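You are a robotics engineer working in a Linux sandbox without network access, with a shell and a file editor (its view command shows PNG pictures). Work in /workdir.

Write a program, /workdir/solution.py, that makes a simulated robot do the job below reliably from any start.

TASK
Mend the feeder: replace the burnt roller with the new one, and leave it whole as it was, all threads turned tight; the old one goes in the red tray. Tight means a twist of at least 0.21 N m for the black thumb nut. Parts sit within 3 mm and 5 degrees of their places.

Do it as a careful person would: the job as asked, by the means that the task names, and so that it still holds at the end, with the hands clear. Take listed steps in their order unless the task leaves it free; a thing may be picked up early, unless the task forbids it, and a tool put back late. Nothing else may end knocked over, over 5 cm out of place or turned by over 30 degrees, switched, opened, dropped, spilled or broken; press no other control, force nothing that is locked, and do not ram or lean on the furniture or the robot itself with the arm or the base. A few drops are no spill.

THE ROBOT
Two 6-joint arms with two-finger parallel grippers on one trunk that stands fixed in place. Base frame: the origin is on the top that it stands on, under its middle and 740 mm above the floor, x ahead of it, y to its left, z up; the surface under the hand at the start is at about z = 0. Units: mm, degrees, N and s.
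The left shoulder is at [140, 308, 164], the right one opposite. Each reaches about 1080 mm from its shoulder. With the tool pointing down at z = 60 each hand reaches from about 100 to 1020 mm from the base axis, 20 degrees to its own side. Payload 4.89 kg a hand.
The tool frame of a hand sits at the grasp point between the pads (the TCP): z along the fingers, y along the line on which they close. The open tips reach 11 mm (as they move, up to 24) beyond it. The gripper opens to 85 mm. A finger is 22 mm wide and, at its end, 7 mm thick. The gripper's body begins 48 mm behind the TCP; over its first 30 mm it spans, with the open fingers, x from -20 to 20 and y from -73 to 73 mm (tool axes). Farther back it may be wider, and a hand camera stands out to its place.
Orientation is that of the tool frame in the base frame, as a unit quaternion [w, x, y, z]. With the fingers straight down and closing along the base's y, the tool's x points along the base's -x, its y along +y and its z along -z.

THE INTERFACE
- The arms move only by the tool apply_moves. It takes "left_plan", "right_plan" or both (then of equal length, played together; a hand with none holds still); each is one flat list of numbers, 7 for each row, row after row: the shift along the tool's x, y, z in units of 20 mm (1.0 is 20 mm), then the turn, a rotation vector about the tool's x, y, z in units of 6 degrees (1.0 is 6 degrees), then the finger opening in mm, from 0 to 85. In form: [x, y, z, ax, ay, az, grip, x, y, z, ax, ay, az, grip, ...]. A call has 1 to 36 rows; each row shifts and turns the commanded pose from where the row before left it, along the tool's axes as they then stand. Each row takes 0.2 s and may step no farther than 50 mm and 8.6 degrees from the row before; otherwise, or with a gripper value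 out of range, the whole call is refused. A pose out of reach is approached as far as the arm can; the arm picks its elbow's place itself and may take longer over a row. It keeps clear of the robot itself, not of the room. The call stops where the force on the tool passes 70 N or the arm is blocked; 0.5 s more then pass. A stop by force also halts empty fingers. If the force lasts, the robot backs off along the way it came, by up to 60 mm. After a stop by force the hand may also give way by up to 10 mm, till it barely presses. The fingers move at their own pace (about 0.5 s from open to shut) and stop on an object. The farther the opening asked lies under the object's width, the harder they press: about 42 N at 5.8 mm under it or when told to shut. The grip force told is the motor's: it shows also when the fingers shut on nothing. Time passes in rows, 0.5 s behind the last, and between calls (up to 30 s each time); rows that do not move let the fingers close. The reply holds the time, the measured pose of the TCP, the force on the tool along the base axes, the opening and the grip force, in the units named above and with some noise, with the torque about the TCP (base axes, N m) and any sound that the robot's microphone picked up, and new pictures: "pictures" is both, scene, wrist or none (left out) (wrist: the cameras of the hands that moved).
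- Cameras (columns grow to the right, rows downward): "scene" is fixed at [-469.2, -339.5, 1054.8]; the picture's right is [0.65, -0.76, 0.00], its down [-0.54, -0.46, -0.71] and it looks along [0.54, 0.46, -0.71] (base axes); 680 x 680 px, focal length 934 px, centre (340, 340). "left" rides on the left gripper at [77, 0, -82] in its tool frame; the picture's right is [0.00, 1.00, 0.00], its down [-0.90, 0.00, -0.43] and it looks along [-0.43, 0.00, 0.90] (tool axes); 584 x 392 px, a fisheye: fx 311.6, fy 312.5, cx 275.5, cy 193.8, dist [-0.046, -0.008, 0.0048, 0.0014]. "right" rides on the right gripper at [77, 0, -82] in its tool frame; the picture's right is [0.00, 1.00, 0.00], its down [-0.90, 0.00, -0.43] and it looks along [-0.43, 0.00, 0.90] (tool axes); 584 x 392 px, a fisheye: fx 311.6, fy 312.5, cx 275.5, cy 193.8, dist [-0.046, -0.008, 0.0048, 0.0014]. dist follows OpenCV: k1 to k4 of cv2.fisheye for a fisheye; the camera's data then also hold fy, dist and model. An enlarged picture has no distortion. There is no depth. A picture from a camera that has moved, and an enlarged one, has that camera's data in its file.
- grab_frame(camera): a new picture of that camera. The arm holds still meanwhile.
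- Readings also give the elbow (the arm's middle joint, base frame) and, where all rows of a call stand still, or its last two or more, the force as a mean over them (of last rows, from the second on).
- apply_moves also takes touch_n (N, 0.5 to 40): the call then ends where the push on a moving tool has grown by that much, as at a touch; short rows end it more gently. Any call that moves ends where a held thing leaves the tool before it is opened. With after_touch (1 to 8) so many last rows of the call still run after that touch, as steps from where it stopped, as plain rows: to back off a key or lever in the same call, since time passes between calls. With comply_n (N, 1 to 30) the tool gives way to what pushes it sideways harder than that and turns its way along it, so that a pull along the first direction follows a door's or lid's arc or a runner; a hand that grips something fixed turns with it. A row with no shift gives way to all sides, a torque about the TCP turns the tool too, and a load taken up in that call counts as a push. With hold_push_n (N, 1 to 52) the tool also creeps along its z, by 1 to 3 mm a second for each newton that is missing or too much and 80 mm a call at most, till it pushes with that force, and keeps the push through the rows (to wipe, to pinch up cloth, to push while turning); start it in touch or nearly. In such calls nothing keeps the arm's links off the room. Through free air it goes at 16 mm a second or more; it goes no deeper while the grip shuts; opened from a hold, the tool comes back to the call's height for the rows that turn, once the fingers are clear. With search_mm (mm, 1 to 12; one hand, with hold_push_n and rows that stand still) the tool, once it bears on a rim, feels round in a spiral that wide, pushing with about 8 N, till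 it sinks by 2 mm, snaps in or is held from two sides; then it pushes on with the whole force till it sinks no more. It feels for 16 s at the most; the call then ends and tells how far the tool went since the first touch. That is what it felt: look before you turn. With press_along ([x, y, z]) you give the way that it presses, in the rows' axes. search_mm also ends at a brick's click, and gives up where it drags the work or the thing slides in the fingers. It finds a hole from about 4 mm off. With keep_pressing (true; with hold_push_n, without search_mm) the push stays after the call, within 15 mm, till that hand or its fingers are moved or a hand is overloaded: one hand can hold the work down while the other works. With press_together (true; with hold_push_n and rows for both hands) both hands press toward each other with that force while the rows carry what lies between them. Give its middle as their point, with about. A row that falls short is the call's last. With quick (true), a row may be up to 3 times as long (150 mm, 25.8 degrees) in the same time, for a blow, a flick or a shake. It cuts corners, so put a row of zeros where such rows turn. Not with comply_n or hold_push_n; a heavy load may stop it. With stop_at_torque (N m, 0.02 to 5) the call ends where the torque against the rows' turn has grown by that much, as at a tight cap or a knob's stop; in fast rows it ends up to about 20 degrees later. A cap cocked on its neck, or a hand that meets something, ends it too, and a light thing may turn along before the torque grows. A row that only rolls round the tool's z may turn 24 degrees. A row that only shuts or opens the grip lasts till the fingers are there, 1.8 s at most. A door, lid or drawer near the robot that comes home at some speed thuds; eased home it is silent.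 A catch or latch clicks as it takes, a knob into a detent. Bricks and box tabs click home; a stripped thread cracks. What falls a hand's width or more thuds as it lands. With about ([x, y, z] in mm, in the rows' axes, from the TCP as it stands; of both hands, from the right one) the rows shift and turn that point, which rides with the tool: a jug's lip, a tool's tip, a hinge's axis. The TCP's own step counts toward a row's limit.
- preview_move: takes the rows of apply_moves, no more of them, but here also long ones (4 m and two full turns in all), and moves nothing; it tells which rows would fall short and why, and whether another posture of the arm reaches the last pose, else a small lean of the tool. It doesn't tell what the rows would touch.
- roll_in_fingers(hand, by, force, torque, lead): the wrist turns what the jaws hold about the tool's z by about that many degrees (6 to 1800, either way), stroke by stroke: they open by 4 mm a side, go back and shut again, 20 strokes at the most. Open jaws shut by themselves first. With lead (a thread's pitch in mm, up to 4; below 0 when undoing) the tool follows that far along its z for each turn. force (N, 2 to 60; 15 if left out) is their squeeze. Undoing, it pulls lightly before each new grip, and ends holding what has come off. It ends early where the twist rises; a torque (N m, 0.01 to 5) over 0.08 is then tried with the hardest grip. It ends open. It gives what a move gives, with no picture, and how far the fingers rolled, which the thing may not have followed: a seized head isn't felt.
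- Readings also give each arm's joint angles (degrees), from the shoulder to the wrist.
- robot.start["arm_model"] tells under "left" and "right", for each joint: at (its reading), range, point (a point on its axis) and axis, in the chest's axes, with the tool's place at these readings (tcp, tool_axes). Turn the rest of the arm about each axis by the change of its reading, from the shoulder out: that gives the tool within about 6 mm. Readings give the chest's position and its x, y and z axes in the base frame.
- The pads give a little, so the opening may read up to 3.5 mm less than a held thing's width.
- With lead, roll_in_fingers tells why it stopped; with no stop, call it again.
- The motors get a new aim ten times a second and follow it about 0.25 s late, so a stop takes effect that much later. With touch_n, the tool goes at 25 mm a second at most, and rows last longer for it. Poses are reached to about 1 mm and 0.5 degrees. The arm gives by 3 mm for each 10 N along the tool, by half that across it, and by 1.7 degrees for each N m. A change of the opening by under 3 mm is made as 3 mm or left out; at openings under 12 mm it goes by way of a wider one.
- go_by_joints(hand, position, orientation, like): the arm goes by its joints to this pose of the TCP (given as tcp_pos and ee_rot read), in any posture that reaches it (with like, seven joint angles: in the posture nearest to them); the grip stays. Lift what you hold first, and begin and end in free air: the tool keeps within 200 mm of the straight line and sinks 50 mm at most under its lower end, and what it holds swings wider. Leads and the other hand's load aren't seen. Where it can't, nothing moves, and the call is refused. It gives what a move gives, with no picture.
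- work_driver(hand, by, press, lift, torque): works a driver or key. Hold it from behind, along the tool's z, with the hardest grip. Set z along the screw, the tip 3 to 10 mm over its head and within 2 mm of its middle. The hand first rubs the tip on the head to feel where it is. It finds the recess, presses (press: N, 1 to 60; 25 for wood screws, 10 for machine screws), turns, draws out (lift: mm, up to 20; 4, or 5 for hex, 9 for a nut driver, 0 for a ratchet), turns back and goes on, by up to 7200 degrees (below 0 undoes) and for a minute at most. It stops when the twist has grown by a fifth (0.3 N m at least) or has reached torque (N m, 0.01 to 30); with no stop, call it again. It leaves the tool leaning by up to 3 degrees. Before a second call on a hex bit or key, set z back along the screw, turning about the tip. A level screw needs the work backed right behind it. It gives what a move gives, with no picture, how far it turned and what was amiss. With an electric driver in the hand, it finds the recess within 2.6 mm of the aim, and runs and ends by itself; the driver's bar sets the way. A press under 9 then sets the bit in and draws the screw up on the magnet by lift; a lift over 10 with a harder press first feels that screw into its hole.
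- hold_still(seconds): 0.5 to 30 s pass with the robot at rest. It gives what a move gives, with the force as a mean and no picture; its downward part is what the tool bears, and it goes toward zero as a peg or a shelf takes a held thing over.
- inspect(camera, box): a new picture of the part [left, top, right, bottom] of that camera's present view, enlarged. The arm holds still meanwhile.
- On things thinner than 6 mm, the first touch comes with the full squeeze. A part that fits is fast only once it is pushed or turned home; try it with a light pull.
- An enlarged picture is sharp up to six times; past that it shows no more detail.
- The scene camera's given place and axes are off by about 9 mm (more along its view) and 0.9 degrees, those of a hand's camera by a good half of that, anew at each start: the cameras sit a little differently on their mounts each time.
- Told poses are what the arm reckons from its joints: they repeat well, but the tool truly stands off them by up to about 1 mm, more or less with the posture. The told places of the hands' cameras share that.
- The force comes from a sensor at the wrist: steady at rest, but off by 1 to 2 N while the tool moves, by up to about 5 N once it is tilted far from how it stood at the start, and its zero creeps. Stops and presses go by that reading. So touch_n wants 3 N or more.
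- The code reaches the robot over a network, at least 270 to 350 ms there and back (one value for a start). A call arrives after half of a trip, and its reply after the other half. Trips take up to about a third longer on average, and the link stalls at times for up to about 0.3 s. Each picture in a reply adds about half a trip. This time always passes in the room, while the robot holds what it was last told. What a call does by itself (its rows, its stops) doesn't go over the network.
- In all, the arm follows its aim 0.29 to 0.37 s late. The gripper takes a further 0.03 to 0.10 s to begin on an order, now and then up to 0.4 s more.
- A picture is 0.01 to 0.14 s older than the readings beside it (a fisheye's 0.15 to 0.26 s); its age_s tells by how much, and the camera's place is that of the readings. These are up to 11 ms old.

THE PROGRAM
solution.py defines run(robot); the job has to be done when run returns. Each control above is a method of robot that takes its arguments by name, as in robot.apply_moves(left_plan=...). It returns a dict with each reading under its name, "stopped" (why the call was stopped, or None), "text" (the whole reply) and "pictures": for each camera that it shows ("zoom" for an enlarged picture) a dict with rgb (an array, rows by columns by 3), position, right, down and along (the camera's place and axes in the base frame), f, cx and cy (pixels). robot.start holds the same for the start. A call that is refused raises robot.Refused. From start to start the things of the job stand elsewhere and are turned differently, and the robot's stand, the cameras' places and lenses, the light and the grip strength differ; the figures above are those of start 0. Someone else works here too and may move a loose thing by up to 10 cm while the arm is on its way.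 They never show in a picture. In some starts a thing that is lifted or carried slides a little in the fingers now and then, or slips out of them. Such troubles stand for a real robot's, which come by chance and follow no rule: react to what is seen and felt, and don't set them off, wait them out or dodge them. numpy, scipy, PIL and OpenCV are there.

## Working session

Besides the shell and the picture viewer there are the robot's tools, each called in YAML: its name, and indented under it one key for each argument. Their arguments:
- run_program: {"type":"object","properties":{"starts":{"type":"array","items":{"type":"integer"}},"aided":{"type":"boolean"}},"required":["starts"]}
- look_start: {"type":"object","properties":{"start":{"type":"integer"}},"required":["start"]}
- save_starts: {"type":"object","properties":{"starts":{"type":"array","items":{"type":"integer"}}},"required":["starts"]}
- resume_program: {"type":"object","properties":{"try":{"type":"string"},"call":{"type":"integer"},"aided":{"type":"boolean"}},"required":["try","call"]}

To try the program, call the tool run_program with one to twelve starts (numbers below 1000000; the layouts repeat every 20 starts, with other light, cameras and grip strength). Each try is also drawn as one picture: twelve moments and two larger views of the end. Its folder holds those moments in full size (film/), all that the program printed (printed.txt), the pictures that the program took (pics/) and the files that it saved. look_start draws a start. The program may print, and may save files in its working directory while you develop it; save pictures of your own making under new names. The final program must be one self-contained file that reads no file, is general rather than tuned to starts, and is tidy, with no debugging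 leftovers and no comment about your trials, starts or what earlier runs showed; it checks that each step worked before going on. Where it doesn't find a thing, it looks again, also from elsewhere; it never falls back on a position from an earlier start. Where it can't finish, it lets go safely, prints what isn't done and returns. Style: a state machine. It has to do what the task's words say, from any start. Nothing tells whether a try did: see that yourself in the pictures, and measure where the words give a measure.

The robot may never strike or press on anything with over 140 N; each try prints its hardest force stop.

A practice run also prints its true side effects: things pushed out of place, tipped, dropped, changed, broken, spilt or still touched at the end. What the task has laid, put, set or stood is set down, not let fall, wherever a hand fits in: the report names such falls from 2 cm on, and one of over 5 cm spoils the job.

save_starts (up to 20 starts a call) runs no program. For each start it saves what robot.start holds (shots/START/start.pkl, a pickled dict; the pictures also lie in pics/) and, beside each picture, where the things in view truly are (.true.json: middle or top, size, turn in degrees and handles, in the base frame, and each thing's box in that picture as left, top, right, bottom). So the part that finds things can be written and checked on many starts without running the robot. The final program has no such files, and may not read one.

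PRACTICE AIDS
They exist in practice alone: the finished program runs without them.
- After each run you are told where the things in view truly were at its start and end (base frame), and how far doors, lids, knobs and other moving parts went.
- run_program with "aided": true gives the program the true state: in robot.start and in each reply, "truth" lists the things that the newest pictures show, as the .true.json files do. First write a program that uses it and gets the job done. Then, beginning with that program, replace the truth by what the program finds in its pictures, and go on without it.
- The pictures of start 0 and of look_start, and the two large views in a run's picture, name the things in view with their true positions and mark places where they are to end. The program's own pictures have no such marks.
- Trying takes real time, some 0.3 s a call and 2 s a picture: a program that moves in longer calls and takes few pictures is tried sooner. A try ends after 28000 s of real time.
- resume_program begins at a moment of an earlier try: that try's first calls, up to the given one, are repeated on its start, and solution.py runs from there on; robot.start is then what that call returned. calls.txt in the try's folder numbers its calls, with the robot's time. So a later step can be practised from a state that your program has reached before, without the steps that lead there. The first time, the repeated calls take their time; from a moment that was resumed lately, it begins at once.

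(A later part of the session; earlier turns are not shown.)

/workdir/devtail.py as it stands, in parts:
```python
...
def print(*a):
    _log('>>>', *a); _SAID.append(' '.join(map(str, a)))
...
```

run_program:
  starts: [401,402,404,405,407,409,410,413,416,417]
  aided: true

```text
start 401: the program ran to its end; ended at 539 s after 223 calls; force stops 0; side effects: none; picture: runs/022_start401/film.png
truly, at the start (base frame, mm): metal drive roller middle [210.0, -182.0, 42.0], turned -45.0 degrees; new roller middle [10.0, -137.0, 24.0], turned 177.0 degrees; brass collar middle [210.0, -182.0, 72.0], turned -45.0 degrees; brass collar middle [242.0, -214.0, 72.0], turned -45.0 degrees; bridge bar middle [226.0, -198.0, 83.0], turned -45.0 degrees; orange guard middle [226.0, -198.0, 100.0], turned -45.0 degrees; blue shaft cap middle [210.0, -182.0, 95.0], turned -45.0 degrees; blue shaft cap middle [242.0, -214.0, 95.0], turned -45.0 degrees; black thumb nut middle [161.0, -133.0, 100.0], turned -45.0 degrees; black thumb nut middle [291.0, -263.0, 100.0], turned -45.0 degrees; burnt roller middle [242.0, -214.0, 42.0], turned -45.0 degrees; scrap top [414.0, -327.0, 4.0], turned -52.0 degrees; leaflet middle [353.0, 61.0, 133.0], turned -32.0 degrees; red tray middle [414.0, -327.0, 18.0], turned -52.0 degrees
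truly, at the end (base frame, mm): metal drive roller middle [210.0, -182.0, 42.0], turned -45.0 degrees; new roller middle [10.0, -137.0, 24.0], turned 177.0 degrees; brass collar middle [210.0, -182.0, 72.0], turned -45.0 degrees; brass collar middle [242.0, -214.0, 72.0], turned -45.0 degrees; bridge bar middle [226.0, -198.0, 83.0], turned -45.0 degrees; orange guard middle [385.0, -107.0, 12.0], turned -32.0 degrees; blue shaft cap middle [210.0, -182.0, 95.0], turned -45.0 degrees; blue shaft cap middle [242.0, -214.0, 95.0], turned -45.0 degrees; black thumb nut middle [320.0, -121.0, 9.0], turned -36.0 degrees; black thumb nut middle [267.0, -76.0, 9.0], turned -89.0 degrees; burnt roller middle [242.0, -214.0, 42.0], turned -45.0 degrees; scrap top [414.0, -327.0, 4.0], turned -52.0 degrees; leaflet middle [353.0, 61.0, 133.0], turned -32.0 degrees; red tray middle [414.0, -327.0, 18.0], turned -52.0 degrees
745s real, cpu 38; DROP 14 guard [33, 30, 130] | Setback in PARK: the guard slipped out of the fingers. | Found the guard lying awkwardly. | Setback in RESCUE: no grip fits on the guard. | Setback in RESCUE: the fingers closed to 0.0 mm, not on the guard. | Setback in LOCATE: the guard is nowhere to be seen. | Not done: the guard on the table. | Not done: the cap on the table. | Not done: the bridge bar on the table. | Not done: the collar on the table. | Not done:

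start 402: the program ran to its end; ended at 1160 s after 477 calls; force stops 0; side effects: none; picture: runs/022_start402/film.png
truly, at the start (base frame, mm): metal drive roller middle [281.0, -253.0, 42.0], turned -45.0 degrees; new roller middle [317.0, -120.0, 24.0], turned -168.0 degrees; brass collar middle [281.0, -253.0, 72.0], turned -45.0 degrees; brass collar middle [313.0, -285.0, 72.0], turned -45.0 degrees; bridge bar middle [297.0, -269.0, 83.0], turned -45.0 degrees; orange guard middle [297.0, -269.0, 100.0], turned -45.0 degrees; blue shaft cap middle [281.0, -253.0, 95.0], turned -45.0 degrees; blue shaft cap middle [313.0, -285.0, 95.0], turned -45.0 degrees; black thumb nut middle [232.0, -204.0, 100.0], turned -45.0 degrees; black thumb nut middle [362.0, -334.0, 100.0], turned -45.0 degrees; burnt roller middle [313.0, -285.0, 42.0], turned -45.0 degrees; scrap top [268.0, -439.0, 4.0], turned -140.0 degrees; leaflet middle [473.0, -13.0, 133.0], turned -36.0 degrees; red tray middle [268.0, -439.0, 18.0], turned -140.0 degrees
truly, at the end (base frame, mm): metal drive roller middle [281.0, -253.0, 42.0], turned -45.0 degrees; new roller middle [313.0, -285.0, 42.0], turned 155.0 degrees; brass collar middle [281.0, -253.0, 72.0], turned -45.0 degrees; brass collar middle [313.0, -284.0, 72.0], turned -45.0 degrees; bridge bar middle [297.0, -268.0, 83.0], turned -45.0 degrees; orange guard middle [297.0, -268.0, 100.0], turned -45.0 degrees; blue shaft cap middle [281.0, -253.0, 95.0], turned 118.0 degrees; blue shaft cap middle [313.0, -285.0, 95.0], turned -55.0 degrees; black thumb nut middle [232.0, -204.0, 100.0], turned -142.0 degrees; black thumb nut middle [362.0, -334.0, 100.0], turned -166.0 degrees; burnt roller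 middle [287.0, -433.0, 28.0], turned -80.0 degrees; scrap top [268.0, -439.0, 4.0], turned -140.0 degrees; red tray middle [268.0, -439.0, 18.0], turned -140.0 degrees
1552s real, cpu 55; DROP 13 cap [-87, 16, 130] | Setback in PARK: the cap slipped out of the fingers. | Found the cap lying awkwardly. | DROP 12 cap [81, 38, 130] | DROP 11 bridge bar [17, 0, 130] | Setback in PARK: the bridge bar slipped out of the fingers. | Found the bridge bar lying awkwardly. | The feeder is mended.

start 404: the program ran to its end; ended at 1727 s after 765 calls; force stops 0; side effects: none; picture: runs/022_start404/film.png
truly, at the start (base frame, mm): metal drive roller middle [270.0, -127.0, 42.0], turned -90.0 degrees; new roller middle [392.0, -204.0, 24.0], turned -19.0 degrees; bridge bar middle [270.0, -150.0, 83.0], turned -90.0 degrees; orange guard middle [270.0, -150.0, 100.0], turned -90.0 degrees; blue shaft cap middle [270.0, -127.0, 95.0], turned -90.0 degrees; blue shaft cap middle [270.0, -172.0, 95.0], turned -90.0 degrees; black thumb nut middle [270.0, -58.0, 100.0], turned -90.0 degrees; black thumb nut middle [270.0, -242.0, 100.0], turned -90.0 degrees; burnt roller middle [270.0, -172.0, 42.0], turned -90.0 degrees; scrap top [241.0, -371.0, 4.0], turned -72.0 degrees; leaflet middle [577.0, -274.0, 133.0], turned -81.0 degrees
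truly, at the end (base frame, mm): metal drive roller middle [270.0, -127.0, 42.0], turned -90.0 degrees; new roller middle [270.0, -172.0, 42.0], turned -171.0 degrees; brass collar middle [270.0, -127.0, 72.0], turned -90.0 degrees; brass collar middle [270.0, -172.0, 72.0], turned 158.0 degrees; bridge bar middle [270.0, -150.0, 83.0], turned -90.0 degrees; orange guard middle [270.0, -150.0, 100.0], turned -90.0 degrees; blue shaft cap middle [270.0, -127.0, 95.0], turned -90.0 degrees; blue shaft cap middle [270.0, -172.0, 95.0], turned -89.0 degrees; black thumb nut middle [270.0, -242.0, 100.0], turned 77.0 degrees; black thumb nut middle [51.0, -46.0, 15.0], turned -88.0 degrees; burnt roller middle [241.0, -372.0, 28.0], turned -102.0 degrees; scrap top [241.0, -371.0, 4.0], turned -72.0 degrees; red tray middle [241.0, -371.0, 18.0], turned -72.0 degrees; leaflet middle [577.0, -274.0, 133.0], turned -81.0 degrees
2214s real, cpu 169; DROP 10 collar [72, 50, 130] | Setback in PARK: the collar slipped out of the fingers. | Found the collar lying awkwardly. | The burnt roller needs another grip to go into the tray. | DROP 9 burnt roller [-11, 27, 130] | Setback in PARK: the burnt roller slipped out of the fingers. | Found the burnt roller lying awkwardly. | Found the burnt roller on the table. | Setback in PICK: the burnt roller slipped out of the fingers. | Setback in PICK: the

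start 405: the program ran to its end; ended at 1576 s after 656 calls; force stops 0; side effects: none; picture: runs/022_start405/film.png
truly, at the start (base frame, mm): metal drive roller middle [270.0, -227.0, 42.0], turned -90.0 degrees; new roller middle [111.0, -231.0, 24.0], turned -135.0 degrees; bridge bar middle [270.0, -250.0, 83.0], turned -90.0 degrees; orange guard middle [270.0, -250.0, 100.0], turned -90.0 degrees; black thumb nut middle [270.0, -158.0, 100.0], turned -90.0 degrees; black thumb nut middle [270.0, -342.0, 100.0], turned -90.0 degrees; burnt roller middle [270.0, -272.0, 42.0], turned -90.0 degrees; scrap top [315.0, -520.0, 4.0], turned -63.0 degrees; leaflet middle [551.0, -289.0, 133.0], turned -102.0 degrees; red tray middle [315.0, -520.0, 18.0], turned -63.0 degrees
truly, at the end (base frame, mm): metal drive roller middle [270.0, -227.0, 42.0], turned -90.0 degrees; new roller middle [270.0, -272.0, 42.0], turned -165.0 degrees; bridge bar middle [270.0, -250.0, 83.0], turned -90.0 degrees; orange guard middle [270.0, -251.0, 100.0], turned -90.0 degrees; black thumb nut middle [270.0, -158.0, 100.0], turned -179.0 degrees; black thumb nut middle [270.0, -342.0, 100.0], turned -46.0 degrees; burnt roller middle [317.0, -522.0, 28.0], turned -134.0 degrees; scrap top [315.0, -520.0, 4.0], turned -63.0 degrees; red tray middle [315.0, -520.0, 18.0], turned -63.0 degrees; leaflet middle [551.0, -289.0, 133.0], turned -102.0 degrees
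1966s real, cpu 127; Setback in PARK: the thumb nut slipped out of the fingers. | Found the thumb nut lying awkwardly. | Setback in RESCUE: the fingers closed to 0.0 mm, not on the thumb nut. | Setback in RESCUE: the thumb nut slipped out of the fingers. | Found the thumb nut on the table. | DROP 13 cap [15, 46, 130] | Setback in PARK: the cap slipped out of the fingers. | Found the cap on the table. | Setback in PICK: the bridge bar slipped out of the fingers. | Fou

start 407: the program ran to its end; ended at 721 s after 309 calls; force stops 0; side effects: none; picture: runs/022_start407/film.png
truly, at the start (base frame, mm): metal drive roller middle [281.0, -253.0, 42.0], turned -45.0 degrees; new roller middle [166.0, -112.0, 24.0], turned -101.0 degrees; brass collar middle [281.0, -253.0, 72.0], turned -45.0 degrees; brass collar middle [313.0, -285.0, 72.0], turned -45.0 degrees; bridge bar middle [297.0, -269.0, 83.0], turned -45.0 degrees; orange guard middle [297.0, -269.0, 100.0], turned -45.0 degrees; blue shaft cap middle [281.0, -253.0, 95.0], turned -45.0 degrees; blue shaft cap middle [313.0, -285.0, 95.0], turned -45.0 degrees; black thumb nut middle [232.0, -204.0, 100.0], turned -45.0 degrees; black thumb nut middle [362.0, -334.0, 100.0], turned -45.0 degrees; burnt roller middle [313.0, -285.0, 42.0], turned -45.0 degrees; scrap top [539.0, -389.0, 4.0], turned -75.0 degrees; leaflet middle [451.0, -8.0, 133.0], turned -56.0 degrees; red tray middle [539.0, -389.0, 18.0], turned -75.0 degrees
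truly, at the end (base frame, mm): metal drive roller middle [281.0, -253.0, 42.0], turned -45.0 degrees; new roller middle [313.0, -284.0, 42.0], turned 151.0 degrees; brass collar middle [281.0, -253.0, 72.0], turned -45.0 degrees; brass collar middle [313.0, -284.0, 72.0], turned -46.0 degrees; bridge bar middle [334.0, -197.0, 5.0], turned -44.0 degrees; orange guard middle [339.0, -500.0, 12.0], turned 165.0 degrees; blue shaft cap middle [420.0, -421.0, 7.0], turned -105.0 degrees; blue shaft cap middle [241.0, -40.0, 7.0], turned 15.0 degrees; black thumb nut middle [382.0, -197.0, 9.0], turned -83.0 degrees; black thumb nut middle [321.0, -120.0, 9.0], turned -140.0 degrees; burnt roller middle [542.0, -386.0, 28.0], turned -1.0 degrees; scrap top [539.0, -389.0, 4.0], turned -75.0 degrees; leaflet middle [451.0, -8.0, 133.0], turned -56.0 degrees; red tray middle [539.0, -389.0, 18.0], turned -75.0 degrees
945s real, cpu 39; DROP 6 bridge bar [-35, 15, 130] | Setback in MOUNT: the bridge bar slipped out of the fingers. | Found the bridge bar on the table. | Setback in PICK: the bridge bar cannot be taken in the usual way. | Setback in RESCUE: no grip fits on the bridge bar. | Not done: the bridge bar on the feeder. | Not done: the cap on the feeder. | Not done: the guard on the feeder. | Not done: the thumb nut on the feeder.

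start 409: the program ran to its end; ended at 1473 s after 622 calls; force stops 0; side effects: none; picture: runs/022_start409/film.png
truly, at the start (base frame, mm): metal drive roller middle [210.0, -182.0, 42.0], turned -45.0 degrees; new roller middle [-1.0, -263.0, 24.0], turned 3.0 degrees; bridge bar middle [226.0, -198.0, 83.0], turned -45.0 degrees; orange guard middle [226.0, -198.0, 100.0], turned -45.0 degrees; black thumb nut middle [161.0, -133.0, 100.0], turned -45.0 degrees; black thumb nut middle [291.0, -263.0, 100.0], turned -45.0 degrees; burnt roller middle [242.0, -214.0, 42.0], turned -45.0 degrees; scrap top [318.0, -412.0, 4.0], turned -32.0 degrees; leaflet middle [441.0, 2.0, 133.0], turned -42.0 degrees; red tray middle [318.0, -412.0, 18.0], turned -32.0 degrees
truly, at the end (base frame, mm): metal drive roller middle [210.0, -182.0, 42.0], turned -45.0 degrees; new roller middle [242.0, -214.0, 42.0], turned 26.0 degrees; bridge bar middle [226.0, -198.0, 83.0], turned -45.0 degrees; orange guard middle [226.0, -198.0, 100.0], turned -45.0 degrees; black thumb nut middle [161.0, -133.0, 100.0], turned 66.0 degrees; black thumb nut middle [291.0, -263.0, 100.0], turned 68.0 degrees; burnt roller middle [319.0, -411.0, 28.0], turned -107.0 degrees; scrap top [318.0, -412.0, 4.0], turned -32.0 degrees; red tray middle [318.0, -412.0, 18.0], turned -32.0 degrees
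1939s real, cpu 88; DROP 10 collar [-12, 16, 130] | Setback in PARK: the collar slipped out of the fingers. | Found the collar lying awkwardly. | DROP 4 cap [-64, 49, 130] | Setback in MOUNT: the cap slipped out of the fingers. | Found the cap lying awkwardly. | Setback in PICK: the thumb nut is no longer between the fingers. | Setback in PICK: the thumb nut is not where it was seen. | Found the thumb nut on the table. | DROP 1 thumb nut [-82, 11, 129] | Setback in

start 410: the program ran to its end; ended at 1249 s after 544 calls; force stops 0; side effects: none; picture: runs/022_start410/film.png
truly, at the start (base frame, mm): metal drive roller middle [270.0, -28.0, 42.0], turned -90.0 degrees; new roller middle [145.0, -45.0, 24.0], turned 137.0 degrees; brass collar middle [270.0, -28.0, 72.0], turned -90.0 degrees; brass collar middle [270.0, -72.0, 72.0], turned -90.0 degrees; bridge bar middle [270.0, -50.0, 83.0], turned -90.0 degrees; orange guard middle [270.0, -50.0, 100.0], turned -90.0 degrees; blue shaft cap middle [270.0, -27.0, 95.0], turned -90.0 degrees; blue shaft cap middle [270.0, -72.0, 95.0], turned -90.0 degrees; black thumb nut middle [270.0, 42.0, 100.0], turned -90.0 degrees; black thumb nut middle [270.0, -142.0, 100.0], turned -90.0 degrees; burnt roller middle [270.0, -72.0, 42.0], turned -90.0 degrees; scrap top [246.0, -281.0, 4.0], turned -116.0 degrees; leaflet middle [603.0, -142.0, 133.0], turned -93.0 degrees
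truly, at the end (base frame, mm): metal drive roller middle [270.0, -28.0, 42.0], turned -82.0 degrees; new roller middle [270.0, -73.0, 42.0], turned 114.0 degrees; bridge bar middle [270.0, -50.0, 83.0], turned -90.0 degrees; orange guard middle [270.0, -50.0, 100.0], turned -90.0 degrees; black thumb nut middle [270.0, 42.0, 100.0], turned -109.0 degrees; black thumb nut middle [270.0, -142.0, 100.0], turned 8.0 degrees; burnt roller middle [246.0, -281.0, 28.0], turned -146.0 degrees; scrap top [246.0, -281.0, 4.0], turned -116.0 degrees; red tray middle [246.0, -281.0, 18.0], turned -116.0 degrees; leaflet middle [603.0, -142.0, 133.0], turned -93.0 degrees
1588s real, cpu 66; DROP 12 cap [-12, -32, 130] | Setback in PARK: the cap slipped out of the fingers. | Found the cap lying awkwardly. | Setback in RESCUE: no grip fits on the cap. | DROP 6 bridge bar [30, 14, 130] | Setback in MOUNT: the bridge bar slipped out of the fingers. | Found the bridge bar on the table. | DROP 4 cap [-55, 48, 130] | Setback in MOUNT: the cap slipped out of the fingers. | Setback in PICK: the thumb nut is not where it was seen. | Found the

start 413: the program ran to its end; ended at 551 s after 229 calls; force stops 0; side effects: none; picture: runs/022_start413/film.png
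truly, at the start (base frame, mm): metal drive roller middle [270.0, 72.0, 42.0], turned -90.0 degrees; new roller middle [141.0, 56.0, 24.0], turned 6.0 degrees; brass collar middle [270.0, 72.0, 72.0], turned -90.0 degrees; brass collar middle [270.0, 28.0, 72.0], turned -90.0 degrees; bridge bar middle [270.0, 50.0, 83.0], turned -90.0 degrees; orange guard middle [270.0, 50.0, 100.0], turned -90.0 degrees; blue shaft cap middle [270.0, 73.0, 95.0], turned -90.0 degrees; blue shaft cap middle [270.0, 28.0, 95.0], turned -90.0 degrees; black thumb nut middle [270.0, 142.0, 100.0], turned -90.0 degrees; black thumb nut middle [270.0, -42.0, 100.0], turned -90.0 degrees; burnt roller middle [270.0, 28.0, 42.0], turned -90.0 degrees; scrap top [296.0, -214.0, 4.0], turned -83.0 degrees; leaflet middle [603.0, -22.0, 133.0], turned -106.0 degrees; red tray middle [296.0, -214.0, 18.0], turned -83.0 degrees
truly, at the end (base frame, mm): metal drive roller middle [270.0, 72.0, 42.0], turned -90.0 degrees; new roller middle [141.0, 56.0, 24.0], turned 6.0 degrees; bridge bar middle [270.0, 50.0, 83.0], turned -90.0 degrees; orange guard middle [401.0, 231.0, 12.0], turned -61.0 degrees; blue shaft cap middle [270.0, 73.0, 95.0], turned -90.0 degrees; blue shaft cap middle [270.0, 28.0, 95.0], turned -90.0 degrees; black thumb nut middle [466.0, 41.0, 9.0], turned -108.0 degrees; black thumb nut middle [400.0, -41.0, 9.0], turned -68.0 degrees; burnt roller middle [270.0, 28.0, 42.0], turned -90.0 degrees; scrap top [296.0, -214.0, 4.0], turned -83.0 degrees; leaflet middle [603.0, -22.0, 133.0], turned -106.0 degrees
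713s real, cpu 41; DROP 14 guard [-9, 7, 130] | Setback in PARK: the guard slipped out of the fingers. | Found the guard lying awkwardly. | Setback in RESCUE: the fingers closed to 0.0 mm, not on the guard. | Setback in LOCATE: the guard is nowhere to be seen. | Not done: the guard on the table. | Not done: the cap on the table. | Not done: the bridge bar on the table. | Not done: the collar on the table. | Not done: the burnt roller in the red tray. | Not done: th

start 416: the program ran to its end; ended at 348 s after 113 calls; force stops 0; side effects: fu nut2 on the floor; picture: runs/022_start416/film.png
truly, at the start (base frame, mm): metal drive roller middle [270.0, 72.0, 42.0], turned -90.0 degrees; new roller middle [377.0, 285.0, 24.0], turned 127.0 degrees; bridge bar middle [270.0, 50.0, 83.0], turned -90.0 degrees; orange guard middle [270.0, 50.0, 100.0], turned -90.0 degrees; blue shaft cap middle [270.0, 28.0, 95.0], turned -90.0 degrees; black thumb nut middle [270.0, 142.0, 100.0], turned -90.0 degrees; black thumb nut middle [270.0, -42.0, 100.0], turned -90.0 degrees; burnt roller middle [270.0, 28.0, 42.0], turned -90.0 degrees; scrap top [127.0, -83.0, 4.0], turned -109.0 degrees; leaflet middle [654.0, 145.0, 133.0], turned -85.0 degrees
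truly, at the end (base frame, mm): metal drive roller middle [270.0, 72.0, 42.0], turned -90.0 degrees; new roller middle [377.0, 285.0, 24.0], turned 127.0 degrees; bridge bar middle [270.0, 50.0, 83.0], turned -90.0 degrees; orange guard middle [270.0, 50.0, 100.0], turned -90.0 degrees; black thumb nut middle [420.0, 40.0, 9.0], turned -102.0 degrees; burnt roller middle [270.0, 28.0, 42.0], turned -90.0 degrees; scrap top [127.0, -83.0, 4.0], turned -109.0 degrees; red tray middle [127.0, -83.0, 18.0], turned -109.0 degrees
508s real, cpu 65; DROP 15 thumb nut [45, -59, 130] | Setback in PARK: the thumb nut slipped out of the fingers. | Setback in LOCATE: the thumb nut is nowhere to be seen. | Not done: the thumb nut on the table. | Not done: the guard on the table. | Not done: the cap on the table. | Not done: the bridge bar on the table. | Not done: the collar on the table. | Not done: the burnt roller in the red tray. | Not done: the new roller on the feeder. | Not done: the collar

start 417: the program ran to its end; ended at 1519 s after 674 calls; force stops 0; side effects: none; picture: runs/022_start417/film.png
truly, at the start (base frame, mm): metal drive roller middle [270.0, -228.0, 42.0], turned -90.0 degrees; new roller middle [246.0, 92.0, 24.0], turned -91.0 degrees; bridge bar middle [270.0, -250.0, 83.0], turned -90.0 degrees; orange guard middle [270.0, -250.0, 100.0], turned -90.0 degrees; black thumb nut middle [270.0, -158.0, 100.0], turned -90.0 degrees; black thumb nut middle [270.0, -342.0, 100.0], turned -90.0 degrees; burnt roller middle [270.0, -272.0, 42.0], turned -90.0 degrees; scrap top [270.0, -502.0, 4.0], turned -118.0 degrees; red tray middle [270.0, -502.0, 18.0], turned -118.0 degrees; leaflet middle [536.0, -260.0, 133.0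], turned -103.0 degrees
truly, at the end (base frame, mm): metal drive roller middle [270.0, -228.0, 42.0], turned -90.0 degrees; new roller middle [270.0, -272.0, 42.0], turned -149.0 degrees; bridge bar middle [270.0, -250.0, 83.0], turned -90.0 degrees; orange guard middle [271.0, -249.0, 100.0], turned -90.0 degrees; black thumb nut middle [270.0, -158.0, 100.0], turned -136.0 degrees; black thumb nut middle [270.0, -342.0, 100.0], turned 129.0 degrees; burnt roller middle [271.0, -501.0, 28.0], turned -103.0 degrees; scrap top [270.0, -502.0, 4.0], turned -118.0 degrees; red tray middle [270.0, -502.0, 18.0], turned -118.0 degrees; leaflet middle [539.0, -260.0, 133.0], turned -103.0 degrees
2015s real, cpu 75; DROP 11 bridge bar [-61, 26, 130] | Setback in PARK: the bridge bar slipped out of the fingers. | Found the bridge bar lying awkwardly. | Setback in SCRAP: the burnt roller found no footing. | DROP 8 new roller [-11, -2, 129] | Setback in MOUNT: the new roller slipped out of the fingers. | Found the new roller on the table. | DROP 5 cap [14, 6, 129] | Setback in MOUNT: the cap slipped out of the fingers. | Found the cap lying awkwardly. | Found t
```

```bash
cd /workdir && cat > ev.py <<'E'
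import sys,re
for r in sys.argv[1:]:
    print('==',r); last=None; n=0
    for l in open(f'runs/{r}/log.txt'):
        l=l.strip()
        if re.match(r'\d+ t',l): n=l.split()[0]
        if l.startswith('EXAMINE') or (l.startswith('>>>') and not re.match(r'>>> (The .* is (on the|in the)|Not done|Found|Setback in \w+: the .* slipped)',l)):
            l=l.replace('>>> ','').replace(', ',',').replace('Setback in ','').replace('EXAMINE','EX').replace('truth','T').replace('thumb ','').replace('bridge ','')
            if l!=last: print(n,l[:150])
            last=l
E
python3 ev.py 022_start401 022_start413 022_start407 022_start404 022_start405 022_start416
```

```text
== 022_start401
99 DROP 14 guard [33,30,130]
119 EX guard [33,30,118] False LOST [33,30,12] 0 T [([49,175,12],180)]
131 EX guard [43,180,12] True AWKWARD [46,177,6] 27 T [([49,175,12],180)]
133 RESCUE: no grip fits on the guard.
143 EX guard [45,174,12] True AWKWARD [49,173,35] 14 T [([49,175,12],180)]
150 RESCUE: the fingers closed to 0.0 mm,not on the guard.
160 EX guard [48,176,12] True AWKWARD [48,176,35] 1 T [([49,175,12],180)]
167 RESCUE: the fingers closed to 0.0 mm,not on the guard.
177 EX guard [45,173,12] True AWKWARD [48,173,35] 15 T [([49,175,12],180)]
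184 RESCUE: the fingers closed to 0.0 mm,not on the guard.
194 EX guard [48,176,12] True AWKWARD [49,174,34] 7 T [([49,175,12],180)]
201 RESCUE: the fingers closed to 0.0 mm,not on the guard.
211 EX guard [45,173,12] True AWKWARD [48,173,35] 14 T [([49,175,12],180)]
218 RESCUE: the fingers closed to 0.0 mm,not on the guard.
220 LOCATE: the guard is nowhere to be seen.
== 022_start413
92 DROP 14 guard [-9,7,130]
106 EX guard [1,124,12] True AWKWARD [3,121,34] 4 T [([0,0,143],0)]
113 RESCUE: the fingers closed to 0.0 mm,not on the guard.
123 EX guard [-1,122,12] True AWKWARD [2,121,34] 2 T [([0,0,143],0)]
130 RESCUE: the fingers closed to 0.0 mm,not on the guard.
140 EX guard [6,119,12] True AWKWARD [3,121,34] 3 T [([0,0,143],0)]
147 RESCUE: the fingers closed to 0.0 mm,not on the guard.
157 EX guard [-1,122,12] True AWKWARD [3,121,34] 2 T [([0,0,143],0)]
164 RESCUE: the fingers closed to 0.0 mm,not on the guard.
180 EX guard [5,126,12] True AWKWARD [2,119,33] 10 T [([0,0,143],0)]
187 RESCUE: the fingers closed to 0.0 mm,not on the guard.
189 LOCATE: the guard is nowhere to be seen.
199 EX guard [6,132,12] True AWKWARD [5,136,1] 26 T [([7,133,12],180)]
225 EX guard [-178,134,12] True AWKWARD [-181,133,34] 2 T [([-180,132,12],180)]
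== 022_start407
241 DROP 6 bar [-35,15,130]
255 EX bar [-23,78,5] True TABLE [-23,79,5] 0 T [([-22,77,5],0)]
262 EX bar [-23,79,5] True TABLE [-23,79,5] 0 T [([-22,77,5],0)]
262 PICK: the bar cannot be taken in the usual way.
265 RESCUE: no grip fits on the bar.
275 EX bar [-22,78,5] True TABLE [-23,78,5] 0 T [([-22,77,5],0)]
282 EX bar [-23,78,5] True TABLE [-23,79,5] 0 T [([-22,77,5],0)]
282 PICK: the bar cannot be taken in the usual way.
285 RESCUE: no grip fits on the bar.
295 EX bar [-22,78,5] True TABLE [-23,79,5] 0 T [([-22,77,5],0)]
302 EX bar [-23,79,5] True TABLE [-23,79,5] 0 T [([-22,77,5],0)]
302 PICK: the bar cannot be taken in the usual way.
305 RESCUE: no grip fits on the bar.
== 022_start404
159 DROP 10 collar [72,50,130]
179 EX collar [72,46,24] True AWKWARD [70,48,24] 0 T [([-24,0,72],0),([69,49,24],0)]
204 The burnt roller needs another grip to go into the tray.
205 DROP 9 burnt roller [-11,27,130]
225 EX burnt roller [-31,155,23] True AWKWARD [-34,158,21] 90 T [([-35,158,21],90)]
253 EX burnt roller [-217,190,24] True AWKWARD [-216,190,21] 90 T [([-218,191,22],90)]
279 EX burnt roller [-221,187,24] True TABLE [-222,187,24] 0 T [([-223,187,24],180)]
305 EX burnt roller [-279,173,23] True AWKWARD [-280,175,21] 89 T [([-281,175,22],90)]
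331 EX burnt roller [-209,191,24] True TABLE [-209,191,24] 0 T [([-210,192,24],0)]
394 EX collar [151,129,6] True TABLE [150,130,6] 0 T [([-24,0,72],0),([149,131,6],0)]
401 PICK: the collar is no longer between the fingers.
406 PICK: the collar is not where it was seen.
417 EX collar [215,112,6] True TABLE [215,113,6] 0 T [([-24,0,72],0),([214,114,6],0)]
519 DROP 2 nut [73,-13,130]
533 EX nut [-62,96,9] True TABLE [-62,95,9] 0 T [([-63,95,9],0),([-106,-219,15],90)]
575 PICK: the nut is not where it was seen.
589 EX nut [242,-171,12] False LOST [-29,109,9] 0 T [([91,0,100],0),([-106,-219,15],90)]
597 EX nut [194,-19,12] False LOST [-29,109,9] 0 T [([91,0,100],0),([-106,-219,15],90)]
603 EX nut [134,9,12] False LOST [-29,109,9] 0 T [([91,0,100],0),([-106,-219,15],90)]
609 EX nut [266,-27,12] False LOST [-29,109,9] 0 T [([91,0,100],0),([-106,-219,15],90)]
618 EX nut [234,-159,12] False LOST [-29,109,9] 0 T [([91,0,100],0),([-106,-219,15],90)]
624 EX nut [-25,29,27] False LOST [-29,109,9] 0 T [([91,0,100],0),([-106,-219,15],90)]
640 LOCATE: the nut is nowhere to be seen.
651 EX nut [258,-179,12] False LOST [-29,109,9] 0 T [([91,0,100],0),([-106,-219,15],90)]
657 EX nut [-1,25,27] False LOST [-29,109,9] 0 T [([91,0,100],0),([-106,-219,15],90)]
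663 EX nut [194,-19,12] False LOST [-29,109,9] 0 T [([91,0,100],0),([-106,-219,15],90)]
669 EX nut [-33,41,27] False LOST [-29,109,9] 0 T [([91,0,100],0),([-106,-219,15],90)]
695 LOCATE: the nut is nowhere to be seen.
712 EX nut [-1,25,27] False LOST [-29,109,9] 0 T [([91,0,100],0),([-106,-219,15],90)]
718 EX nut [43,25,27] False LOST [-29,109,9] 0 T [([91,0,100],0),([-106,-219,15],90)]
724 EX nut [202,-7,12] False LOST [-29,109,9] 0 T [([91,0,100],0),([-106,-219,15],90)]
730 EX nut [138,-75,12] False LOST [-29,109,9] 0 T [([91,0,100],0),([-106,-219,15],90)]
742 EX nut [-45,41,27] False LOST [-29,109,9] 0 T [([91,0,100],0),([-106,-219,15],90)]
745 EX nut [238,-159,12] False LOST [-29,109,9] 0 T [([91,0,100],0),([-106,-219,15],90)]
761 LOCATE: the nut is nowhere to be seen.
== 022_start405
64 EX nut [41,91,12] True AWKWARD [40,90,9] 179 T [([40,90,9],180),([91,1,100],0)]
71 RESCUE: the fingers closed to 0.0 mm,not on the nut.
81 EX nut [124,109,9] True AWKWARD [123,108,9] 180 T [([123,108,9],180),([91,1,100],0)]
112 EX nut [-8,114,12] True AWKWARD [-10,114,15] 90 T [([-10,114,15],90),([91,1,100],0)]
139 EX nut [23,101,12] True AWKWARD [24,103,9] 180 T [([23,104,9],180),([91,1,100],0)]
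167 EX nut [-54,126,12] True AWKWARD [-53,124,15] 83 T [([-53,123,15],90),([91,1,100],0)]
193 EX nut [-9,109,9] True TABLE [-9,109,9] 0 T [([-10,110,9],0),([91,1,100],0)]
247 DROP 13 cap [15,46,130]
261 EX cap [-16,85,7] True TABLE [-15,86,7] 0 T [([-17,83,7],0),([21,1,95],0)]
365 EX new roller [-57,-196,23] True AWKWARD [-61,-195,22] 89 T [([-62,-194,22],90)]
377 DROP 8 new roller [-98,-230,111]
388 EX new roller [-75,-212,24] True AWKWARD [-76,-212,22] 89 T [([-78,-212,22],90)]
413 EX new roller [-109,-224,24] True TABLE [-109,-224,24] 0 T [([-110,-224,24],180)]
461 The bar has slid in the fingers; taking it anew.
517 DROP 4 cap [17,98,89]
528 EX cap [20,98,7] True TABLE [19,98,7] 0 T [([19,99,7],0),([21,1,95],0)]
656 The feeder is mended.
== 022_start416
76 DROP 15 nut [45,-59,130]
96 EX nut [5,-23,27] False LOST [45,-59,9] 0 T [([10,150,9],0),([254,-607,-731],0)]
102 EX nut [55,-379,12] False LOST [45,-59,9] 0 T [([10,150,9],0),([254,-607,-731],0)]
102 EX nut [76,-175,12] False LOST [45,-59,9] 0 T [([10,150,9],0),([254,-607,-731],0)]
102 EX nut [196,-124,12] False LOST [45,-59,9] 0 T [([10,150,9],0),([254,-607,-731],0)]
102 LOCATE: the nut is nowhere to be seen.
```

```bash
cd /workdir && python3 ev.py 022_start402 022_start409 022_start410 022_start417 | cut -c1-120; grep -B6 -A3 "found no footing" runs/022_start417/log.txt | cut -c1-190
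```

```text
== 022_start402
115 DROP 13 cap [-87,16,130]
135 EX cap [-87,16,97] True AWKWARD [-87,16,95] 2 T [([-86,16,95],0),([24,-1,95],0)]
161 DROP 12 cap [81,38,130]
181 EX cap [84,41,25] True AWKWARD [83,39,25] 3 T [([-214,51,7],0),([83,39,25],0)]
207 DROP 11 bar [17,0,130]
227 EX bar [17,0,111] True AWKWARD [15,1,112] 0 T [([16,0,112],0)]
477 The feeder is mended.
== 022_start409
166 DROP 10 collar [-12,16,130]
186 EX collar [65,35,24] True AWKWARD [65,32,24] 1 T [([-22,0,72],0),([66,32,24],0)]
322 DROP 4 cap [-64,49,130]
342 EX cap [-66,51,25] True AWKWARD [-64,50,26] 2 T [([-62,50,25],0),([24,0,95],0)]
400 PICK: the nut is no longer between the fingers.
405 PICK: the nut is not where it was seen.
416 EX nut [-154,110,9] True TABLE [-154,110,9] 0 T [([13,122,9],0),([-153,110,9],0)]
469 DROP 1 nut [-82,11,129]
486 EX nut [-44,180,9] True AWKWARD [-44,178,9] 179 T [([-43,179,9],180),([93,-1,100],0)]
511 EX nut [12,121,9] True AWKWARD [12,122,9] 179 T [([13,122,9],180),([93,-1,100],0)]
542 EX nut [13,124,12] True AWKWARD [12,122,14] 92 T [([13,122,15],90),([93,-1,100],0)]
568 EX nut [12,122,9] True TABLE [12,121,9] 0 T [([13,122,9],0),([93,-1,100],0)]
622 The feeder is mended.
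== 022_start410
124 DROP 12 cap [-12,-32,130]
144 EX cap [-16,-28,25] True AWKWARD [-15,-32,26] 37 T [([-109,130,7],0),([-16,-32,25],0)]
146 RESCUE: no grip fits on the cap.
165 EX cap [-17,-32,25] True AWKWARD [-15,-31,26] 1 T [([-109,130,7],0),([-16,-32,25],0)]
283 DROP 6 bar [30,14,130]
297 EX bar [40,131,5] True TABLE [41,130,5] 0 T [([41,130,5],0)]
345 DROP 4 cap [-55,48,130]
365 EX cap [-59,52,25] True AWKWARD [-56,51,25] 1 T [([-57,51,25],0),([22,-1,95],0)]
462 PICK: the nut is not where it was seen.
473 EX nut [-27,85,9] True TABLE [-26,86,9] 0 T [([-27,86,9],0),([92,-1,100],0)]
544 The feeder is mended.
== 022_start417
146 DROP 11 bar [-61,26,130]
160 EX bar [-75,123,5] True AWKWARD [-70,116,22] 9 T [([-69,115,21],9)]
221 SCRAP: the burnt roller found no footing.
340 DROP 8 new roller [-11,-2,129]
354 EX new roller [74,-89,24] True TABLE [73,-90,24] 0 T [([74,-90,24],180)]
440 DROP 5 cap [14,6,129]
460 EX cap [-2,10,97] True AWKWARD [-4,9,96] 179 T [([-187,112,7],0),([-3,9,95],180)]
485 EX cap [-132,111,7] True AWKWARD [-131,110,11] 86 T [([-187,112,7],0),([-130,110,11],86)]
511 EX cap [-129,112,7] True TABLE [-129,111,7] 0 T [([-187,112,7],0),([-128,111,7],0)]
610 PICK: the nut is not where it was seen.
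621 EX nut [-52,127,9] True TABLE [-53,128,9] 0 T [([-52,127,9],0),([93,-1,100],0)]
674 The feeder is mended.
215 PREVIEW scrap right hand would fall short: row 20 (row 20: the arm would meet the robot's body; short by 26.0 mm and 0.0 degrees; no clear postu
216 PREVIEW scrap right hand would fall short: row 20 (row 20: the arm would meet the robot's body; short by 28.0 mm and 0.0 degrees; no clear postu
218 t506 scrap r20 [269.7, -500.9, 162.3] y152.2 l0.2 F [-0.67, -0.57, -1.47] T [0.14, -0.14, 0.0] g 42.8 36.8  
   FIT f024_scrap_tray sup 0.99 step [0.34, -1.18, 0.0, 0.0, 0.0, 0.0] at [270.3, -501.0, 0.0] 62.4 [([270.0, -502.0, 18.0], -118.0, 0)]
220 t513 set_down<scrap r24 [269.7, -501.4, 58.1] y152.2 l0.2 F [0.0, -0.5, -1.9] T [0.08, -0.02, 0.0] g 42.8 36.6 {'touch_n': 6} 
221 t516 set_down<scrap r12 [269.4, -501.2, 53.9] y152.2 l0.2 F [0.2, -1.0, -2.3] T [0.17, 0.04, 0.0] g 42.8 36.2 {'touch_n': 4} 
>>> Setback in SCRAP: the burnt roller found no footing.
222 t522 recover r28 [269.6, -500.9, 193.0] y152.2 l0.2 F [0.5, -1.1, -2.4] T [0.17, 0.07, -0.01] g 42.8 36.2 {'touch_n': 30} 
224 t530 park r30 [320.2, 20.1, 145.0] y-119.7 l0.1 F [-0.39, -0.13, -1.96] T [0.08, -0.07, 0.02] g 42.8 36.6  
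226 t536 set_down<park r21 [320.5, 19.1, 55.8] y-119.7 l0.8 F [1.0, -0.4, -2.2] T [0.05, 0.15, -0.02] g 42.8 36.7 {'touch_n': 6} 
--
244 PREVIEW scrap right hand would fall short: row 33 (row 33: the arm would meet the robot's body; short by 28.0 mm and 0.0 degrees; no clear postu
245 PREVIEW scrap right hand would fall short: row 34 (row 34: the arm would meet the robot's body; short by 28.0 mm and 0.0 degrees; no clear postu
247 t568 scrap r30 [269.4, -500.1, 167.5] y152.3 l0.7 F [-0.68, -0.39, -1.5] T [0.02, -0.01, 0.0] g 42.8 36.7  
   FIT f028_scrap_tray sup 0.99 step [0.07, 0.02, 0.0, 0.0, 0.0, 0.02] at [270.3, -500.9, 0.0] 62.5 [([270.0, -502.0, 18.0], -118.0, 0)]
249 t574 set_down<scrap r24 [268.5, -500.9, 59.3] y152.3 l0.3 F [0.3, -0.3, -1.9] T [0.07, 0.02, 0.02] g 42.8 36.9 {'touch_n': 6} 
250 t578 set_down<scrap r13 [268.7, -500.9, 54.6] y152.3 l0.3 F [-0.4, -0.9, -1.5] T [0.13, -0.05, 0.02] g 42.8 36.6 {'touch_n': 4} 
>>> Setback in SCRAP: the burnt roller found no footing.
251 t584 recover r28 [268.4, -500.3, 192.9] y152.2 l0.1 F [-0.1, -0.3, -3.0] T [0.07, -0.01, -0.02] g 42.8 37.0 {'touch_n': 30} 
253 t592 park r30 [318.8, 18.5, 145.9] y-119.7 l0.2 F [0.23, -0.54, -1.91] T [0.2, 0.05, 0.0] g 42.8 36.5  
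255 t597 set_down<park r21 [318.8, 17.3, 56.5] y-119.3 l0.6 F [0.1, -0.5, -1.6] T [0.08, 0.03, 0.03] g 42.8 36.2 {'touch_n': 6} 
--
273 PREVIEW scrap right hand would fall short: row 33 (row 33: the arm would meet the robot's body; short by 26.0 mm and 0.0 degrees; no clear postu
274 PREVIEW scrap right hand would fall short: row 34 (row 34: the arm would meet the robot's body; short by 26.0 mm and 0.0 degrees; no clear postu
276 t630 scrap r30 [269.9, -499.4, 165.7] y92.6 l0.5 F [-0.53, -0.39, -1.66] T [0.11, -0.04, -0.02] g 42.8 36.4  
   FIT f032_scrap_tray sup 0.99 step [-0.32, -1.1, 0.0, 0.0, 0.0, -0.01] at [271.2, -501.7, 0.0] 62.5 [([270.0, -502.0, 18.0], -118.0, 0)]
278 t636 set_down<scrap r24 [269.9, -500.1, 59.1] y92.6 l0.5 F [-0.6, -0.8, -2.1] T [0.16, -0.1, -0.01] g 42.8 36.3 {'touch_n': 6} 
279 t639 set_down<scrap r12 [270.4, -500.7, 53.6] y92.6 l0.5 F [0.1, -0.3, -1.8] T [0.07, 0.02, 0.0] g 42.8 37.0 {'touch_n': 4} 
>>> Setback in SCRAP: the burnt roller found no footing.
280 t646 recover r28 [269.8, -500.0, 192.5] y92.6 l0.4 F [0.0, -0.8, -2.4] T [0.15, -0.01, -0.01] g 42.8 36.8 {'touch_n': 30} 
282 t654 park r30 [318.9, 19.4, 144.1] y-179.7 l0.4 F [-0.49, -0.35, -2.11] T [0.15, -0.07, -0.01] g 42.8 36.7  
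284 t659 set_down<park r20 [318.8, 18.9, 55.2] y-179.7 l0.4 F [0.2, -0.5, -2.3] T [0.09, 0.03, -0.01] g 42.8 37.4 {'touch_n': 6} 
--
296 t678 close_on<pick r1 [319.2, 18.8, 48.6] y-179.7 l0.4 F [-0.17, -0.4, -0.3] T [0.05, -0.08, -0.01] g 42.8 36.4  
297 t680 take_up<pick r6 [319.2, 18.7, 108.3] y-179.7 l0.4 F [0.0, -0.6, -2.4] T [0.14, 0.01, -0.02] g 42.8 36.4  
299 t688 scrap r30 [271.8, -501.2, 166.9] y77.3 l0.5 F [-0.1, -1.02, -2.13] T [0.19, 0.06, 0.03] g 42.8 36.2  
   FIT f036_scrap_tray sup 0.79 step [0.55, 0.23, 0.0, 0.0, 0.0, -0.04] at [271.2, -501.1, 0.0] 62.4 [([270.0, -502.0, 18.0], -118.0, 0)]
301 t694 set_down<scrap r24 [270.8, -502.1, 59.7] y77.3 l0.4 F [0.0, -0.5, -1.5] T [0.12, -0.03, -0.01] g 42.8 36.9 {'touch_n': 6} 
302 t698 set_down<scrap r12 [270.9, -502.1, 53.2] y77.3 l0.3 F [0.5, 0.0, -0.7] T [0.08, 0.11, 0.02] g 42.8 36.6 {'touch_n': 4} 
>>> Setback in SCRAP: the burnt roller found no footing.
303 t704 recover r28 [270.9, -501.8, 190.5] y77.3 l0.3 F [-0.2, -1.1, -2.5] T [0.19, -0.06, -0.01] g 42.8 36.9 {'touch_n': 30} 
305 t712 park r30 [319.3, 19.3, 142.9] y-179.5 l0.1 F [0.15, -0.66, -2.14] T [0.23, 0.04, -0.02] g 42.8 36.7  
307 t717 set_down<park r20 [320.3, 19.0, 56.1] y-179.4 l0.6 F [0.0, -1.1, -2.0] T [0.18, -0.01, 0.01] g 42.8 36.6 {'touch_n': 6} 
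```

```bash
cd /workdir && grep -n "" runs/022_start417/log.txt | awk -F: '$0 ~ /:(2[12][0-9]|3[0-3][0-9]) /' | grep -E "scrap|set_down" | cut -d: -f2- | cut -c1-260 | sed -n '1,6p;16,40p'; grep -n "leaflet" runs/022_start417/*.txt | cut -c1-100 | head -3; grep -E "stopped|did not get" runs/022_start417/log.txt | grep -v "touch" | cut -c1-200 | head
```

```text
210 PREVIEW scrap right hand would fall short: row 15, 16 (row 15: the arm would meet the robot's body; short by 5.0 mm and 0.0 degrees; no clear po
211 PREVIEW scrap right hand would fall short: row 17, 18 (row 17: the arm would meet the robot's body; short by 6.0 mm and 0.0 degrees; no clear po
212 PREVIEW scrap right hand would fall short: row 17, 18 (row 17: the arm would meet the robot's body; short by 6.0 mm and 0.0 degrees; no clear po
213 PREVIEW scrap right hand would fall short: row 17, 18 (row 17: the arm would meet the robot's body; short by 6.0 mm and 0.0 degrees; no clear po
214 PREVIEW scrap right hand would fall short: row 20 (row 20: the arm would meet the robot's body; short by 26.0 mm and 0.0 degrees; no clear postu
215 PREVIEW scrap right hand would fall short: row 20 (row 20: the arm would meet the robot's body; short by 26.0 mm and 0.0 degrees; no clear postu
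302 t698 set_down<scrap r12 [270.9, -502.1, 53.2] y77.3 l0.3 F [0.5, 0.0, -0.7] T [0.08, 0.11, 0.02] g 42.8 36.6 {'touch_n': 4} 
307 t717 set_down<park r20 [320.3, 19.0, 56.1] y-179.4 l0.6 F [0.0, -1.1, -2.0] T [0.18, -0.01, 0.01] g 42.8 36.6 {'touch_n': 6} 
308 t720 set_down<park r12 [320.1, 18.7, 48.7] y-179.4 l0.6 F [-0.3, -1.2, -0.8] T [0.2, -0.01, -0.01] g 42.8 36.5 {'touch_n': 4} stopped in row 10 (right hand): touch
309 t722 set_down<park r1 [320.1, 18.7, 48.6] y-179.4 l0.6 F [-0.17, -0.9, -0.97] T [0.18, -0.07, -0.01] g 59.2 0.0  
310 t724 set_down<park r7 [319.9, 19.1, 138.8] y-179.4 l0.5 F [0.3, -0.2, -2.1] T [0.09, 0.03, -0.01] g 59.2 0.0  
322 t746 scrap r30 [270.5, -500.7, 164.5] y77.5 l0.5 F [0.08, -0.57, -2.17] T [0.12, 0.0, 0.0] g 42.8 36.9  
324 t753 set_down<scrap r24 [271.0, -501.8, 58.6] y77.5 l0.2 F [-0.2, -0.7, -2.3] T [0.11, -0.05, 0.01] g 42.8 36.6 {'touch_n': 6} 
325 t755 set_down<scrap r13 [270.9, -502.0, 52.3] y77.5 l0.2 F [0.2, -1.3, -0.4] T [0.23, 0.02, 0.0] g 42.8 36.2 {'touch_n': 4} stopped in row 8 (right hand): touch
326 t757 set_down<scrap r1 [270.9, -502.0, 52.3] y77.5 l0.2 F [-0.21, -1.34, -0.28] T [0.26, -0.07, 0.0] g 59.2 0.1  
327 t759 set_down<scrap r7 [271.2, -501.6, 141.8] y77.5 l0.2 F [0.2, -1.1, -1.2] T [0.19, 0.02, -0.03] g 59.2 0.1  
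600 t1341 tighten r27 [269.7, -342.2, 117.5] y48.4 l0.3 F [-0.6, 0.2, 0.8] T [0.06, -0.16, 0.01] g 28.8 36.9 {'stop_at_torque': 0.1} stopped in row 20 (right hand): the torque grew by the amount asked
654 t1489 tighten r27 [269.9, -157.7, 117.9] y81.9 l0.4 F [-2.6, -1.0, 2.1] T [0.05, -0.26, -0.06] g 28.4 36.9 {'stop_at_torque': 0.1} stopped in row 22 (right hand): the torque grew by the amount ask
```

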